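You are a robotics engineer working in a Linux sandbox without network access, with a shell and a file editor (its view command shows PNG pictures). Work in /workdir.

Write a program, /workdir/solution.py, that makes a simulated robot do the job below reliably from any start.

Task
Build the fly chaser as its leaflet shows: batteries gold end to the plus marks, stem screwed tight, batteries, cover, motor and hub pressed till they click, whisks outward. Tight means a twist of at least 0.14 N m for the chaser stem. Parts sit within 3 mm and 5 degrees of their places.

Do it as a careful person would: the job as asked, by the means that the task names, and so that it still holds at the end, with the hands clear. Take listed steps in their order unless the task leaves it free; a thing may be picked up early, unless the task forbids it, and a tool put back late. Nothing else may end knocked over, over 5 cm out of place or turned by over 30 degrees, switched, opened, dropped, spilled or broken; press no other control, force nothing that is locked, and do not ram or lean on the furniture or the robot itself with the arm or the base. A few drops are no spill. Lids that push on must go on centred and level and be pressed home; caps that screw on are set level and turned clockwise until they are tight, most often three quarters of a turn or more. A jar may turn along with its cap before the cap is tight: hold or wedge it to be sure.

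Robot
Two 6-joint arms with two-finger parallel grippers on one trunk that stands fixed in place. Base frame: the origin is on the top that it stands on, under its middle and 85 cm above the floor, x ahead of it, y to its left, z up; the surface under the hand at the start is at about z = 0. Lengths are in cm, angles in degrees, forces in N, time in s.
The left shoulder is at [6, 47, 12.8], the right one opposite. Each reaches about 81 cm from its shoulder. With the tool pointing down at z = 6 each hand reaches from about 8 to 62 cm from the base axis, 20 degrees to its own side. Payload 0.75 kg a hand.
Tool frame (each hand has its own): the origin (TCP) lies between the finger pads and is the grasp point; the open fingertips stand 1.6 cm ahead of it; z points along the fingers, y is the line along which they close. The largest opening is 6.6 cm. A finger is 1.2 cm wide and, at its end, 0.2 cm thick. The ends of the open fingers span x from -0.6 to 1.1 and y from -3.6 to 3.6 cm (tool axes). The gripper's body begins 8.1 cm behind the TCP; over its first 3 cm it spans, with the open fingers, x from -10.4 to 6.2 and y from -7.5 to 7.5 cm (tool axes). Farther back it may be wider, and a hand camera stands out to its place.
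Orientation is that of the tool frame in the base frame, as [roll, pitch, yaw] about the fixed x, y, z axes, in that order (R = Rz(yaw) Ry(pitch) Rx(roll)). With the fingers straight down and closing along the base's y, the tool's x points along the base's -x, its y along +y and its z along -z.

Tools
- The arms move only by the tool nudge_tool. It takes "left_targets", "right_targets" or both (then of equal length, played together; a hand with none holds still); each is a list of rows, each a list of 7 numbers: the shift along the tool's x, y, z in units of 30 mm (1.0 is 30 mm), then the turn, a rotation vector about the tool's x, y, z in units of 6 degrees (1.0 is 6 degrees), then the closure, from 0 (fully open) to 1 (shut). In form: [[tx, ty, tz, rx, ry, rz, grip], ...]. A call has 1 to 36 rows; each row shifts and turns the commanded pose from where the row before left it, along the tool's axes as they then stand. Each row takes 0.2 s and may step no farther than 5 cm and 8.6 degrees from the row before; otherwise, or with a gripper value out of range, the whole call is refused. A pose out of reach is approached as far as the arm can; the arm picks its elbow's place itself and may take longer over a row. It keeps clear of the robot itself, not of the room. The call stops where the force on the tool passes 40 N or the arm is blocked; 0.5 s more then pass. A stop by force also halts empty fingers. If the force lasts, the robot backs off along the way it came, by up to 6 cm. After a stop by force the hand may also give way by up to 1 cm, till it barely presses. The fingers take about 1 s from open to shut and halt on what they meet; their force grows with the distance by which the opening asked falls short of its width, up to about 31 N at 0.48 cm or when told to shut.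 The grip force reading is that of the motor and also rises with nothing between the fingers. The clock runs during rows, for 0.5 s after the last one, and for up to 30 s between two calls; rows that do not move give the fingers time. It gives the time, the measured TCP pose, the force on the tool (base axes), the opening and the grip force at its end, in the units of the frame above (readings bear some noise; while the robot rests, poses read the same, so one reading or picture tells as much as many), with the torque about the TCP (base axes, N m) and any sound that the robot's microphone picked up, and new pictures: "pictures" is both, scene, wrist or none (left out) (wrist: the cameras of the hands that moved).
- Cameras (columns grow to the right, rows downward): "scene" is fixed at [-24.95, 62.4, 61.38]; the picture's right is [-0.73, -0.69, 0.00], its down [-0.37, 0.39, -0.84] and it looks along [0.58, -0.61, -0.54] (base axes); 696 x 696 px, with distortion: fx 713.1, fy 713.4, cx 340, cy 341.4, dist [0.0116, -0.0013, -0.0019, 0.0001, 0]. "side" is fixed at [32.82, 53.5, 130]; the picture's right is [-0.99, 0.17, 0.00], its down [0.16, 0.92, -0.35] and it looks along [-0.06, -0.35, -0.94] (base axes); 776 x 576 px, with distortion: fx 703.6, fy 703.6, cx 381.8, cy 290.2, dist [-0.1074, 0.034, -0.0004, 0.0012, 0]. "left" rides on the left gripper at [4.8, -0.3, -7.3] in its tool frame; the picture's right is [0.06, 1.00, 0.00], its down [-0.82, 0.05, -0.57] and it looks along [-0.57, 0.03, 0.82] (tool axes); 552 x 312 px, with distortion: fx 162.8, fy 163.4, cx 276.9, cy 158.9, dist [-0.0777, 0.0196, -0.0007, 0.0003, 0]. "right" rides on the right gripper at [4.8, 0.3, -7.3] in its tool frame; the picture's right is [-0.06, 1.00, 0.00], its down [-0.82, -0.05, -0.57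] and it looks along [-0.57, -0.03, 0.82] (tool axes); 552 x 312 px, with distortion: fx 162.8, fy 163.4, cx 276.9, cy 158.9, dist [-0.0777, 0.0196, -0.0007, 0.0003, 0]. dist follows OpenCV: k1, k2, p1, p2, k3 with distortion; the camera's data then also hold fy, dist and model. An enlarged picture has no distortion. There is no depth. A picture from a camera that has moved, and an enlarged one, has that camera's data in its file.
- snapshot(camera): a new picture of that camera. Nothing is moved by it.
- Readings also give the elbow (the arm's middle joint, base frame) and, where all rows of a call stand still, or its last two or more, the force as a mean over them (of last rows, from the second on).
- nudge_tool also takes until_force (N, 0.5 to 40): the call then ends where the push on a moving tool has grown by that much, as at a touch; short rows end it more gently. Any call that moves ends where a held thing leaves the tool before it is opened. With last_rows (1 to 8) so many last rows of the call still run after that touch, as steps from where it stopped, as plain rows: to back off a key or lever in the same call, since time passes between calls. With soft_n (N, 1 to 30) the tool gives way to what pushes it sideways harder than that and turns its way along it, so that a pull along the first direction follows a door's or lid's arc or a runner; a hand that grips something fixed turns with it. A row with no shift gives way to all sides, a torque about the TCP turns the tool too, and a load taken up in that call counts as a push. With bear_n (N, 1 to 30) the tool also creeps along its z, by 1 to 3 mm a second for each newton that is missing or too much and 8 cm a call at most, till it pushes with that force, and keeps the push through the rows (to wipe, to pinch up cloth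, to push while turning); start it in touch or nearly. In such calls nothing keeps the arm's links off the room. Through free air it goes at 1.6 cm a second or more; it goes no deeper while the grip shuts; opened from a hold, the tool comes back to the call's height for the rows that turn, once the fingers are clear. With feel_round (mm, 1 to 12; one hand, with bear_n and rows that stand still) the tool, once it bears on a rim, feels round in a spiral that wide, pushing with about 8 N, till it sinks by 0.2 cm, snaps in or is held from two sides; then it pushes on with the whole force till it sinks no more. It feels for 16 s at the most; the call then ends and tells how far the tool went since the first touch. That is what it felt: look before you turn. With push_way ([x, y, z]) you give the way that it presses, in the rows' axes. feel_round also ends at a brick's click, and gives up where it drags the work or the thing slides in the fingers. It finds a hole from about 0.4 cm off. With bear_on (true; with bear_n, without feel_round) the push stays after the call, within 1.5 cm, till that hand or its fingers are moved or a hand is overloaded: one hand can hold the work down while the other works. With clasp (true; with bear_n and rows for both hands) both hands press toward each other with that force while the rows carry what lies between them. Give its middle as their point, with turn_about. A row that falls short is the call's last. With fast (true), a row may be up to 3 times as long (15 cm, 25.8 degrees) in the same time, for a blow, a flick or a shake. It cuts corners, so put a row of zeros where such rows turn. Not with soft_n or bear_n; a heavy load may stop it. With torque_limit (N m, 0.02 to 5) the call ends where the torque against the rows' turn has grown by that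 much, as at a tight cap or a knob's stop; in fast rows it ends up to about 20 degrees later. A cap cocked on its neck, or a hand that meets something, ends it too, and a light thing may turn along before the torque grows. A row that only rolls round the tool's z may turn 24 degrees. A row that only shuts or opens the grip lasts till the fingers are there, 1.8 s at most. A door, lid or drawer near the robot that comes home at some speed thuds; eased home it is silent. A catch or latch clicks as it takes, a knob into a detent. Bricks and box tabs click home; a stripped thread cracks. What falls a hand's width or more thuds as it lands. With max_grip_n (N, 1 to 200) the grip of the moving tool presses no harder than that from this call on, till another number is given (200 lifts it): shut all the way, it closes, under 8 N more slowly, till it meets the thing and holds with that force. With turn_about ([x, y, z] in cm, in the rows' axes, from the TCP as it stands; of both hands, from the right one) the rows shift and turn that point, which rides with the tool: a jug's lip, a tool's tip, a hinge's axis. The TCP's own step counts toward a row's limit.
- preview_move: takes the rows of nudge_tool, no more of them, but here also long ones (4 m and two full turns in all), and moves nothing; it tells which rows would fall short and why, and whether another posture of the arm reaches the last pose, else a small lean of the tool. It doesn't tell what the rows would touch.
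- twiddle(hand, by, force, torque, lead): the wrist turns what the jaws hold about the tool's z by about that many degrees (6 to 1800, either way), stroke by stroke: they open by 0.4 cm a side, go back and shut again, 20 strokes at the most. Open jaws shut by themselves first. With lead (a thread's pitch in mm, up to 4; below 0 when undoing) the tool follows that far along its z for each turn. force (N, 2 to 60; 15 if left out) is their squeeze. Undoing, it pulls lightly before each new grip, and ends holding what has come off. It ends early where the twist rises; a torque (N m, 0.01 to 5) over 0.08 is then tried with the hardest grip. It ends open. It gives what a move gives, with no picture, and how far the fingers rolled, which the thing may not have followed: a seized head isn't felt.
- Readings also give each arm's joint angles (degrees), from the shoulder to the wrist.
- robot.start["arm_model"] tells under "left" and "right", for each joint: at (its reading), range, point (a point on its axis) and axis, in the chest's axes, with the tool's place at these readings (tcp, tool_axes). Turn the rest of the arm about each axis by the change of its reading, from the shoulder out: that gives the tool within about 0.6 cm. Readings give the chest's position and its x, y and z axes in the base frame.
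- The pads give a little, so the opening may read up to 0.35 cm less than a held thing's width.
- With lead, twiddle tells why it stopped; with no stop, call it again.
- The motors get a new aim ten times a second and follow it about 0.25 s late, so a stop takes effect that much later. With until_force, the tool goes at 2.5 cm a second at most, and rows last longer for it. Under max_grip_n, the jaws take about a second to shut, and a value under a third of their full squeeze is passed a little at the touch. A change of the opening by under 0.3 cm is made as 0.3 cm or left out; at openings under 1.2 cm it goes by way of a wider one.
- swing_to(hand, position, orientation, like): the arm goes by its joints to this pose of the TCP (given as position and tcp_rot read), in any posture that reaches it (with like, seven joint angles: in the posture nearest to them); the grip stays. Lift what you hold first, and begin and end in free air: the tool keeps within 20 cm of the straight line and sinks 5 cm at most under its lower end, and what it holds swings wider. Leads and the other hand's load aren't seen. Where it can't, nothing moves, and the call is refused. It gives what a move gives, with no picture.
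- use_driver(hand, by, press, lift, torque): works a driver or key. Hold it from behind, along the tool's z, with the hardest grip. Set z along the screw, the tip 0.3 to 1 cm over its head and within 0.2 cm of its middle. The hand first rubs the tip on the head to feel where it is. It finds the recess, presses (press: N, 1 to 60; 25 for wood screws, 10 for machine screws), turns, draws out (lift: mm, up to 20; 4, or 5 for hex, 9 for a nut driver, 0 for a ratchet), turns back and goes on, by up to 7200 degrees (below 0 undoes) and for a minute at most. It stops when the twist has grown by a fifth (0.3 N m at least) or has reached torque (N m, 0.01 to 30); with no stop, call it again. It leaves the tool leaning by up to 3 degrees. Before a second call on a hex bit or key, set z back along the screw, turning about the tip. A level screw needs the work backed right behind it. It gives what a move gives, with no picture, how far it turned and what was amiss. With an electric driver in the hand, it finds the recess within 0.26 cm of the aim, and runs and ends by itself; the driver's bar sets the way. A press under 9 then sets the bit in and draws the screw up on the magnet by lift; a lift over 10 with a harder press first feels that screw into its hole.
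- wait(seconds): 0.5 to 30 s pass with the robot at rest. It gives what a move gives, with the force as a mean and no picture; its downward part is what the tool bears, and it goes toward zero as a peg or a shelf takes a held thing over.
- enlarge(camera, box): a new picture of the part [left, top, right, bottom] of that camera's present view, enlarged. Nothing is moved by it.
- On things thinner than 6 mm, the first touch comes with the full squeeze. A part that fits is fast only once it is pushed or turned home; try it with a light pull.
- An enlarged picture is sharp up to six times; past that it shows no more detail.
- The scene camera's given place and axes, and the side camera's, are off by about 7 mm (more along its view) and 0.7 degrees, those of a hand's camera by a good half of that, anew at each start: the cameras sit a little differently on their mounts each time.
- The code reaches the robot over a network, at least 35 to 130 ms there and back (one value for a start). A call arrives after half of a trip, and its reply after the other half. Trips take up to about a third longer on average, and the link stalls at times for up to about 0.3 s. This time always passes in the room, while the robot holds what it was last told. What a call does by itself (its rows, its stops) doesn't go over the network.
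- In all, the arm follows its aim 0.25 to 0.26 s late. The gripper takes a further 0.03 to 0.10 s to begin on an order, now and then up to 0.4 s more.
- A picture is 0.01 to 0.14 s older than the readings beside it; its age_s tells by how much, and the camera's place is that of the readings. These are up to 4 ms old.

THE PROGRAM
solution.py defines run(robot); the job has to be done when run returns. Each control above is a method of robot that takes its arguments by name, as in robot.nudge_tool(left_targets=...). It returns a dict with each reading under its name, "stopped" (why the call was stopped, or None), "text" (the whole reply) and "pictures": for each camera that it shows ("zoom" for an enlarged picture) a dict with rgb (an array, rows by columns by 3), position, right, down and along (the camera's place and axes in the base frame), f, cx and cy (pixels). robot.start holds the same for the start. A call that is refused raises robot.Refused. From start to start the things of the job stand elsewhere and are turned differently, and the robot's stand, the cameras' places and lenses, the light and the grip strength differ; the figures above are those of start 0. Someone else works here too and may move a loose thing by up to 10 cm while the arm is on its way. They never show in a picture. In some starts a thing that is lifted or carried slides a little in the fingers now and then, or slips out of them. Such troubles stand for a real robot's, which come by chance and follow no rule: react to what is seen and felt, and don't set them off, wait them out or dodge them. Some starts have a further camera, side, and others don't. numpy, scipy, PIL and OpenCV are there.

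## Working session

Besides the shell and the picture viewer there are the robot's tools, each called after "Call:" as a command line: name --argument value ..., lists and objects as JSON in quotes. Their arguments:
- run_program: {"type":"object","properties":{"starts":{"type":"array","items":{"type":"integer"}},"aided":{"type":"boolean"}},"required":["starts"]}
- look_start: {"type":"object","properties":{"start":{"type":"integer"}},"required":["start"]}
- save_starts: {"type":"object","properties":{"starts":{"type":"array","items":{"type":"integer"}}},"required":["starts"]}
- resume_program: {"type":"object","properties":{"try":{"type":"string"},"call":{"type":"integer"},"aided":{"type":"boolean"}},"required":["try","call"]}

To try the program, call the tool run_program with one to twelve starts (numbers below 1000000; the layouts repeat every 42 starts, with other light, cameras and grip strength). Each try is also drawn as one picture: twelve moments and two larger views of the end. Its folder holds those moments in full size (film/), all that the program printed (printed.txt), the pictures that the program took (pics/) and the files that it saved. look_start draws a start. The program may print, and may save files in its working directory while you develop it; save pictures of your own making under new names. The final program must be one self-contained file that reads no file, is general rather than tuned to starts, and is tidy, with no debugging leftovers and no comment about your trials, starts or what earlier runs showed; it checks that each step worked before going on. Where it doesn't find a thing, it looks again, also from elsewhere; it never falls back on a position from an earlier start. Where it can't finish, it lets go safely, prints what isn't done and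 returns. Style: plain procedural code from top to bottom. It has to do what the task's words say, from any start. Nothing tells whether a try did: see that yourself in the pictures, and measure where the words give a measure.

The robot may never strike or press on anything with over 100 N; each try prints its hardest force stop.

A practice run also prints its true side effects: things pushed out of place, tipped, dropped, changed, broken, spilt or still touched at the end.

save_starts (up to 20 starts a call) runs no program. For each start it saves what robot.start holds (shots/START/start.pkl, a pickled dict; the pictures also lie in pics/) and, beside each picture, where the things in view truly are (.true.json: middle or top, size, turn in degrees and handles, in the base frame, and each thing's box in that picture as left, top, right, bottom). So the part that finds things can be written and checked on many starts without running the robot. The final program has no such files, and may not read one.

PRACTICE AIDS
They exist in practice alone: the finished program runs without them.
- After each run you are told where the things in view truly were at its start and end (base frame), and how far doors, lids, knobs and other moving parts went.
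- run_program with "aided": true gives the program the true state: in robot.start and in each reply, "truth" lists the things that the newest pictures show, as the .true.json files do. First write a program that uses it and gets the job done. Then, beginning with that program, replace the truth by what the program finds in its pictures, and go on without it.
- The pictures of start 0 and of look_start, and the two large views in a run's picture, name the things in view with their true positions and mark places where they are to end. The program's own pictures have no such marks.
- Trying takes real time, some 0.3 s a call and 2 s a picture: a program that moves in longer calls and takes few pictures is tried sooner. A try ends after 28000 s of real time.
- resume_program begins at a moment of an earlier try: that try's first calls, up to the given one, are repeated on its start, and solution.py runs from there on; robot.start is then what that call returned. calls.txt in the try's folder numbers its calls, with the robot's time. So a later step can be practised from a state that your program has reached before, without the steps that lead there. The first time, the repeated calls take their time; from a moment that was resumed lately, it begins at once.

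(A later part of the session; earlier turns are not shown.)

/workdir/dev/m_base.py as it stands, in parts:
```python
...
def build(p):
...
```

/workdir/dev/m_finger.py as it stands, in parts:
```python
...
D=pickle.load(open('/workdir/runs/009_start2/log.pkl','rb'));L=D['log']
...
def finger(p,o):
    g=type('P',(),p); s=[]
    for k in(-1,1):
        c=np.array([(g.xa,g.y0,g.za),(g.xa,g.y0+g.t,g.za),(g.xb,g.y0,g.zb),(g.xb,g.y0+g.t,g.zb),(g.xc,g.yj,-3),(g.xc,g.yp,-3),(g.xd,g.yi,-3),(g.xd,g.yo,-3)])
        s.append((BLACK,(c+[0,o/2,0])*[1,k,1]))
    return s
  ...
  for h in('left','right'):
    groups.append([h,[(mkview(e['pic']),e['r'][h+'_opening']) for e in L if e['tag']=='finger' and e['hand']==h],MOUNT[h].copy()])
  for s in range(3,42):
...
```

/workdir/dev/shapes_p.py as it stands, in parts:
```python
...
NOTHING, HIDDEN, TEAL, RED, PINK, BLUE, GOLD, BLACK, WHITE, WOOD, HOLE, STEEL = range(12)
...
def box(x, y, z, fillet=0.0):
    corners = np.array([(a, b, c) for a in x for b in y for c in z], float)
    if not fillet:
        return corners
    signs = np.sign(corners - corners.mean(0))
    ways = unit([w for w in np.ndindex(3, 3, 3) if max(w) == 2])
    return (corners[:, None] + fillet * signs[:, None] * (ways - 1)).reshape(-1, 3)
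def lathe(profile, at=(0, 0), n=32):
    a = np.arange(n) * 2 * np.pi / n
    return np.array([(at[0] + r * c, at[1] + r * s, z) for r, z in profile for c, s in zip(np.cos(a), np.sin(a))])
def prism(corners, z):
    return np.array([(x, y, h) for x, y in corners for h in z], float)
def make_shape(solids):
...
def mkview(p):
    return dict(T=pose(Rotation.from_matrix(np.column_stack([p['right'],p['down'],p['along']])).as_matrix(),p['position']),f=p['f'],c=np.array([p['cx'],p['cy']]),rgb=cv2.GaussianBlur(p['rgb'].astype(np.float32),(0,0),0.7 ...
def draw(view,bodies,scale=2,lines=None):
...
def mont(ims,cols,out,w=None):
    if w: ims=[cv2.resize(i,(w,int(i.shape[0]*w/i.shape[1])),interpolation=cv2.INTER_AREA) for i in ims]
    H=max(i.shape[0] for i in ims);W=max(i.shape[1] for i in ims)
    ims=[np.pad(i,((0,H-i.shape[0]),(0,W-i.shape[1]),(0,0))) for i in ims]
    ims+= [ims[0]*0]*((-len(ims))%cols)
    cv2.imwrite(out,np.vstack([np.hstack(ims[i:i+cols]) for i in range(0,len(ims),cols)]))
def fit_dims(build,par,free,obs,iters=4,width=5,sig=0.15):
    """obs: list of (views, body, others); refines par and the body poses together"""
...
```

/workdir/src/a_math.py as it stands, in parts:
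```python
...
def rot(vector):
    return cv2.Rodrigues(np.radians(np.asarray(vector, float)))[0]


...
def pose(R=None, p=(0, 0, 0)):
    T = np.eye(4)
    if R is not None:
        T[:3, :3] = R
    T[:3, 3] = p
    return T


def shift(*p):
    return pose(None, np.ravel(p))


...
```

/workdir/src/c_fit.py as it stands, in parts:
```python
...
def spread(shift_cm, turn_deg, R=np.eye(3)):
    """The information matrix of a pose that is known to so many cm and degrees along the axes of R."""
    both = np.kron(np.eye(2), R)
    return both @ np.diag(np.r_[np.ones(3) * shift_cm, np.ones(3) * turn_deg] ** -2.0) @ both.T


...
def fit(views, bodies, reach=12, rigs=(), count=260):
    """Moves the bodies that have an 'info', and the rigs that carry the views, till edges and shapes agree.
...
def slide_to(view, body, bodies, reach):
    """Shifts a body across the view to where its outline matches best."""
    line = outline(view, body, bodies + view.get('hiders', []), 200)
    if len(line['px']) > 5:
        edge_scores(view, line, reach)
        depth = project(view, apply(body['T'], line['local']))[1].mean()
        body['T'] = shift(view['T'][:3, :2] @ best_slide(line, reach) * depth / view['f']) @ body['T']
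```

View /tmp/m.png

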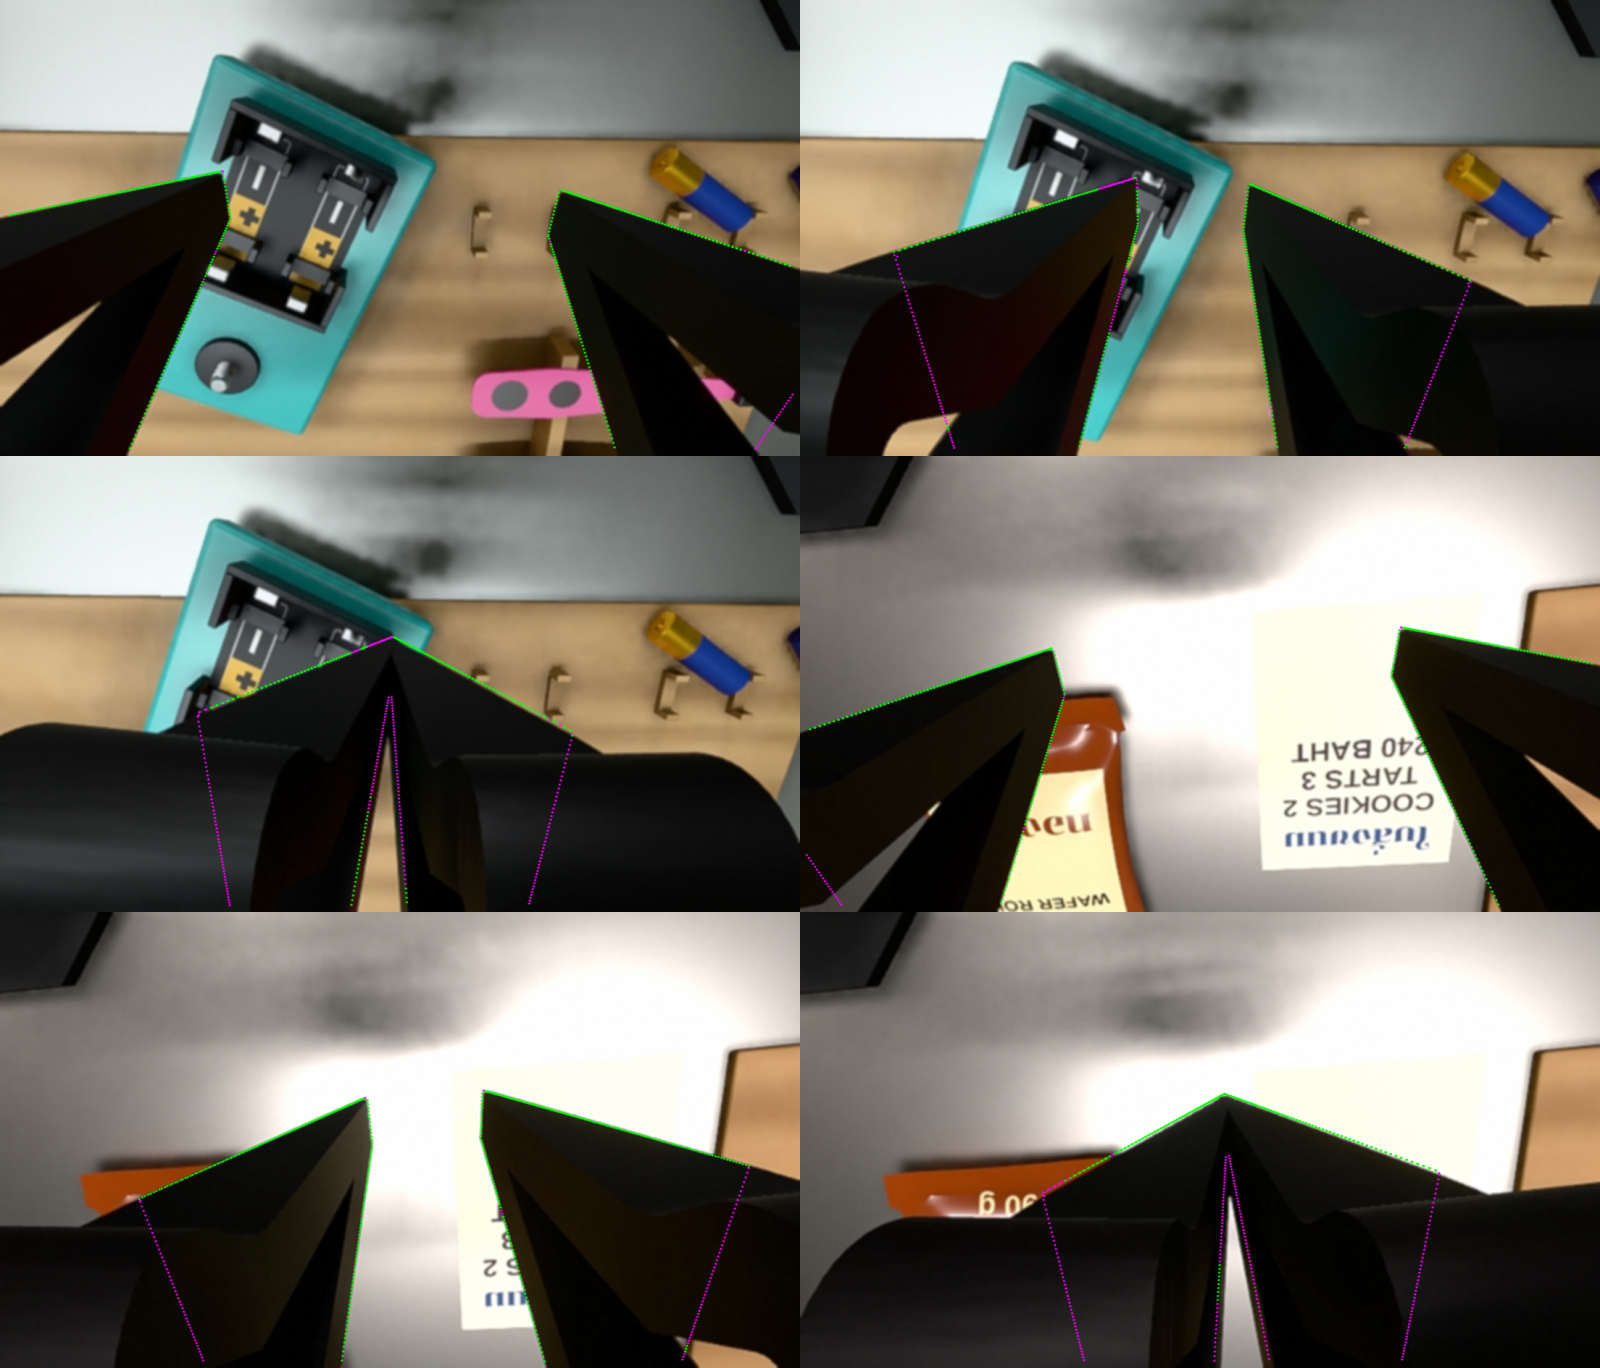

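```bash
cd /workdir; sed -i 's/(g.xc,g.yj,-3),(g.xc,g.yp,-3),(g.xd,g.yi,-3)/(g.xc,g.yj,-3),(g.xc,g.yo,-3),(g.xd,g.yj,-3)/; s/(g.xa,g.y0+g.t,g.za)/(g.xa,g.y0+.08,g.za)/; s/(g.xb,g.y0+g.t,g.zb)/(g.xb,g.y0+.08,g.zb)/; s/^par=dict(xa.*/par=dict(xa=-.1,xb=.9,za=1.55,zb=1.55,y0=0,xc=-1.8,xd=1.8,yo=2.05,yj=.4)/' dev/m_finger.py; sed -i "s/if e\['tag'\]=='finger' and/if e['tag']=='finger' and e['r'][h+'_opening']>.3 and/" dev/m_finger.py;  python3 dev/m_finger.py | tail -4
cat > dev/m_parts.py <<'E'
exec(open('/workdir/dev/shapes_p.py').read())
import pickle,time,json,sys
def log(r): return pickle.load(open(f'/workdir/runs/{r}/log.pkl','rb'))
def loadpic(f):
    p=json.load(open(f[:-3]+'json'));p['rgb']=cv2.imread(f)[...,::-1];return p
def hub(p):
    g=type('P',(),p)
    s=[(RED,lathe([(g.r,0),(g.r,g.h)])),(RED,box((-g.sx,g.sx),(-g.nw,g.nw),(0,g.h-.001))),(HOLE,lathe([(g.hr,-.005),(g.hr,g.h+.005)],n=16))]
    for k in(-1,1):
        s+=[(RED,box((k*g.x0,k*g.x1),(-g.bw,g.bw),(0,g.h))),(HOLE,box((k*g.sx-g.sw,k*g.sx+g.sw),(-g.sw,g.sw),(.5,g.h+.005)))]
    return s
def motor(p):
    g=type('P',(),p)
    return [(TEAL,lathe([(g.r-g.c0,0),(g.r,g.c0),(g.r,g.b0)])),(WHITE,lathe([(g.r+.005,g.b0),(g.r+.005,g.b1)])),(TEAL,lathe([(g.r,g.b1),(g.r,g.h-g.c1),(g.r-g.c2,g.h)])),(STEEL,lathe([(g.sr,g.h),(g.sr,g.top-.15),(g.sr-.1,g.top)],n=12)),(HOLE,lathe([(g.hr,-.005),(g.hr,1)],n=20))]
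def batt(p):
    g=type('P',(),p)
    return [(BLUE,lathe([(g.r-.08,-2.5),(g.r,-2.42),(g.r,g.b)],n=24)),(GOLD,lathe([(g.r,g.b),(g.r,g.e-.08),(g.r-.08,g.e)],n=24)),(GOLD,lathe([(g.n,g.e),(g.n,2.5)],n=12))]
def cover(p):
    g=type('P',(),p)
    return [(WHITE,box((-g.L,g.L),(-g.W,g.W),(0,g.h))),(WHITE,box((-g.hl,g.hl),(-g.hw,g.hw),(g.h-.3,g.top),.15))]
def stem(p):
    g=type('P',(),p)
    return [(STEEL,lathe([(g.r,0),(g.r,g.h)])),(STEEL,lathe([(g.sr,g.h),(g.sr,g.top-g.c),(g.sr-g.c2,g.top)],n=20))]
def whisk(p):
    g=type('P',(),p)
    e=g.L
    o=[(g.b,g.w0),(g.xm,g.wm),(e-g.c,g.we),(e-g.c*.3,g.we-g.c*.3),(e,g.we-g.c)]
    return [(BLACK,box((-g.b,g.b),(-g.by,g.by),(0,g.h),.12)),(BLACK,box((-g.p,g.p),(-g.p,g.p),(-g.d,.2),.1)),(PINK,prism(o+[(x,-y) for x,y in o],(g.z0,g.z1)))]+[(STEEL,lathe([(r,g.z1-.05),(r,g.z1+.01)],(x,0),20)) for x,r in((g.d1,g.r1),(g.d2,g.r2),(g.d3,g.r3))]
def go(name,build,par,items,fixed=(),info=spread(1.5,4),n=8):
    sh=make_shape(build(par));obs=[]
    for p,Ts in items:
        v=mkview(p);best=None
        for T in Ts:
            b=dict(shape=sh,T=T.copy(),info=info)
            slide_to(v,b,[b],130);fit([v],[b],30);slide_to(v,b,[b],20);fit([v],[b],12)
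            if best is None or b['match']>best['match']:best=b
        obs.append(([v],best,[]))
    print(name,np.round([o[1]['match'] for o in obs],2))
    for k in range(2):
        par=fit_dims(build,par,[k for k in par if k not in fixed],[o for o in obs if o[1]['match']>.25],8,4)
        for o in obs: fit(o[0],[o[1]],16)
    print(np.round([o[1]['match'] for o in obs],2))
    return [draw(o[0][0],[o[1]]) for o in obs]
def zs(D,tag): return [e['pic'] for e in D['log'] if e['tag']==tag and 'dist' not in e['pic']]
A,B,C,E=log('008_start10'),log('008_start40'),log('007_start2'),log('009_start2')
ims=[]
W=sys.argv[1:]
if 'hub' in W:
  ims+=go('hub',hub,dict(r=.9,h=1.6,sx=2.0,nw=.5,hr=.33,x0=1.28,x1=2.7,bw=.7,sw=.42),[(p,[pose(rot(-47*Z),(18.7,-24.6,.8))]) for p in zs(A,'hub')]+[(p,[pose(rot(165*Z)@rot(k*90*X),(27.8,-27.3,1))@shift(0,0,-.8) for k in(-1,1)]) for p in zs(B,'hub')],('x1',))[1:14:3]
if 'motor' in W:
  f=lambda c,y:[pose(rot((y+90*k)*Z)@rot(90*Y),c)@shift(0,0,-2.85) for k in range(4)]
  ims+=go('motor',motor,dict(r=1.7,c0=.1,b0=3,b1=3.6,h=4.4,c1=.4,c2=.3,sr=.25,top=5.7,hr=.65),[(p,f((35.3,-18,2.4),-136)) for p in zs(A,'motor')]+[(p,f((39.4,-22.9,2.4),-166)) for p in zs(B,'motor')]+[(loadpic(f'/workdir/runs/004_start2/pics/0{i}_zoom.png'),f((43.6,10.3,2.4),-117)) for i in('16','17')],('r',))[1::2]
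if 'batt' in W:
  ims+=go('batt',batt,dict(r=.71,b=.6,e=2.38,n=.27),[(p,[pose(rot(-120*Z)@rot(90*Y),(22,39.7,1.5))]) for p in zs(C,'batt')])
if 'cover' in W:
  ims+=go('cover',cover,dict(L=3.75,W=3.35,h=2.3,hl=1.8,hw=.6,top=3.9),[(p,[pose(rot(-89*Z),(26.2,.4,.8))]) for p in zs(E,'cover')+[loadpic(f'/workdir/runs/004_start2/pics/0{i}_zoom.png') for i in('06','15')]],('L',))[1:6:2]
if 'stem' in W:
  ims+=go('stem',stem,dict(r=1.1,h=12,sr=.6,top=13.4,c=.2,c2=.15),[(p,[pose(None,(37.7,1.2,.8))]) for p in zs(E,'stem')+[loadpic(f'/workdir/runs/004_start2/pics/0{i}_zoom.png') for i in('07','16')]],('top',))[1:8:2]
if 'whisk' in W:
  f=lambda c,y,t:[pose(rot(y*Z)@rot(k*t*X),c)@shift(-6.55,0,-.2) for k in(1,-1)]
  ims+=go('whisk',whisk,dict(b=.8,by=.8,h=1.6,p=.36,d=1.2,L=13.9,w0=.5,xm=9.5,wm=1.4,we=1.1,c=.6,z0=.45,z1=.7,d1=7.4,r1=.6,d2=9.7,r2=.82,d3=12.2,r3=.9),[(p,f((31.5,37.4,2.4),-89,0)[:1]) for p in zs(C,'whisk')]+[(loadpic(f'/workdir/runs/004_start2/pics/0{i}_zoom.png'),f((31.5,37.4,2.4),-89,0)[:1]) for i in('02','11')]+[(p,f((42.4,23.7,1.2),-105,178)[:1]) for p in zs(A,'plug')[:6]]+[(p,f((41.1,21.3,2),91,90)) for p in zs(B,'plug')[-6:]+zs(B,'whisk')[-3:]],('L',))[::2]
mont([i if i.shape[0]<700 else i[i.shape[0]//2-315:i.shape[0]//2+315,i.shape[1]//2-552:i.shape[1]//2+552] for i in ims],3,'/tmp/m.png',600)
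E
python3 dev/m_parts.py hub motor batt cover stem; cp /tmp/m.png /tmp/m2.png; python3 dev/m_parts.py whisk
```

```text
0.7092774708688308 [0.8 0.7 0.7 0.7 0.7 0.7 0.8 0.8 0.8 0.8 0.8 0.7 0.7 0.8]
{'xa': -0.101, 'xb': 0.927, 'za': 1.556, 'zb': 1.465, 'y0': -0.006, 'xc': -1.778, 'xd': 1.827, 'yo': 1.966, 'yj': 0.458} [0.04 0.04 0.05 0.05 0.01 0.05 0.04 0.08 0.02]
left [ 0.02  0.04 -0.01 -0.04  0.    0.04] [0.3  0.21 0.28 0.09 0.08 0.14] [-0.09  0.29 -0.2   0.1   0.29  0.22]
right [-0.02  0.    0.01 -0.04  0.    0.06] [0.29 0.26 0.34 0.11 0.11 0.15] [-0.25 -0.47  0.05 -0.34  0.57  0.12]
hub [0.67 0.67 0.19 0.56 0.61 0.75 0.77 0.87 0.97 0.69 0.62 0.66 0.76 0.75]
r=0.895(0.002), h=1.587(0.003), sx=1.984(0.003), nw=0.502(0.002), hr=0.362(0.003), x0=1.266(0.002), bw=0.719(0.002), sw=0.415(0.002)
r=0.895(0.002), h=1.585(0.003), sx=1.984(0.003), nw=0.502(0.002), hr=0.362(0.003), x0=1.266(0.002), bw=0.719(0.002), sw=0.415(0.002)
[0.7  0.71 0.19 0.61 0.64 0.79 0.79 0.88 0.95 0.69 0.62 0.65 0.79 0.76]
motor [0.75 0.71 0.69 0.78 0.82 0.74 0.69 0.74 0.69 0.81 0.78 0.79]
c0=0.076(0.007), b0=2.984(0.006), b1=3.602(0.006), h=4.484(0.007), c1=0.340(0.015), c2=0.229(0.005), sr=0.238(0.004), top=5.681(0.011), hr=0.623(0.031)
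c0=0.004(0.003), b0=2.981(0.005), b1=3.601(0.005), h=4.481(0.006), c1=0.359(0.014), c2=0.245(0.005), sr=0.177(0.004), top=5.670(0.012), hr=0.642(0.027)
[0.81 0.73 0.75 0.91 0.95 0.75 0.67 0.83 0.76 0.94 0.75 0.75]
batt [0.71 0.87]
r=0.720(0.002), b=0.663(0.010), e=2.359(0.010), n=0.271(0.015)
r=0.722(0.002), b=0.662(0.010), e=2.359(0.010), n=0.266(0.020)
[0.86 0.92]
cover [0.75 0.71 0.58 0.62 0.52 0.65 0.78 0.86]
W=3.368(0.004), h=2.312(0.009), hl=2.010(0.011), hw=0.660(0.005), top=3.857(0.016)
W=3.368(0.004), h=2.312(0.009), hl=2.012(0.011), hw=0.660(0.005), top=3.856(0.016)
[0.76 0.74 0.58 0.66 0.52 0.69 0.82 0.86]
stem [0.42 0.62 0.42 0.35 0.4  0.67 0.69 0.68 0.68]
r=1.084(0.006), h=12.016(0.009), sr=0.595(0.004), c=0.206(0.014), c2=0.150(0.005)
r=1.080(0.006), h=12.022(0.009), sr=0.592(0.004), c=0.204(0.014), c2=0.149(0.005)
[0.43 0.62 0.43 0.35 0.39 0.65 0.68 0.67 0.68]
whisk [0.64 0.49 0.55 0.51 0.68 0.55 0.6  0.6  0.56 0.54 0.54 0.72 0.79 0.74 0.7  0.7  0.68 0.74 0.78 0.71]
b=0.752(0.005), by=0.659(0.005), h=1.478(0.012), p=0.361(0.004), d=1.176(0.015), w0=0.482(0.004), xm=9.723(0.058), wm=1.361(0.007), we=1.201(0.010), c=0.657(0.032), z0=0.476(0.006), z1=0.656(0.006), d1=6.889(0.016), r1=0.579(0.008), d2=9.383(0.014), r2=0.778(0.007), d3=12.081(0.014), r3=0.878(0.007)
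b=0.733(0.005), by=0.653(0.005), h=1.445(0.012), p=0.397(0.004), d=1.227(0.014), w0=0.476(0.004), xm=9.732(0.057), wm=1.376(0.007), we=1.210(0.010), c=0.662(0.032), z0=0.461(0.006), z1=0.637(0.007), d1=6.881(0.016), r1=0.582(0.008), d2=9.378(0.014), r2=0.781(0.007), d3=12.077(0.014), r3=0.881(0.007)
[0.67 0.73 0.61 0.76 0.9  0.55 0.69 0.66 0.64 0.6  0.7  0.77 0.81 0.73 0.72 0.72 0.76 0.75 0.87 0.69]
```

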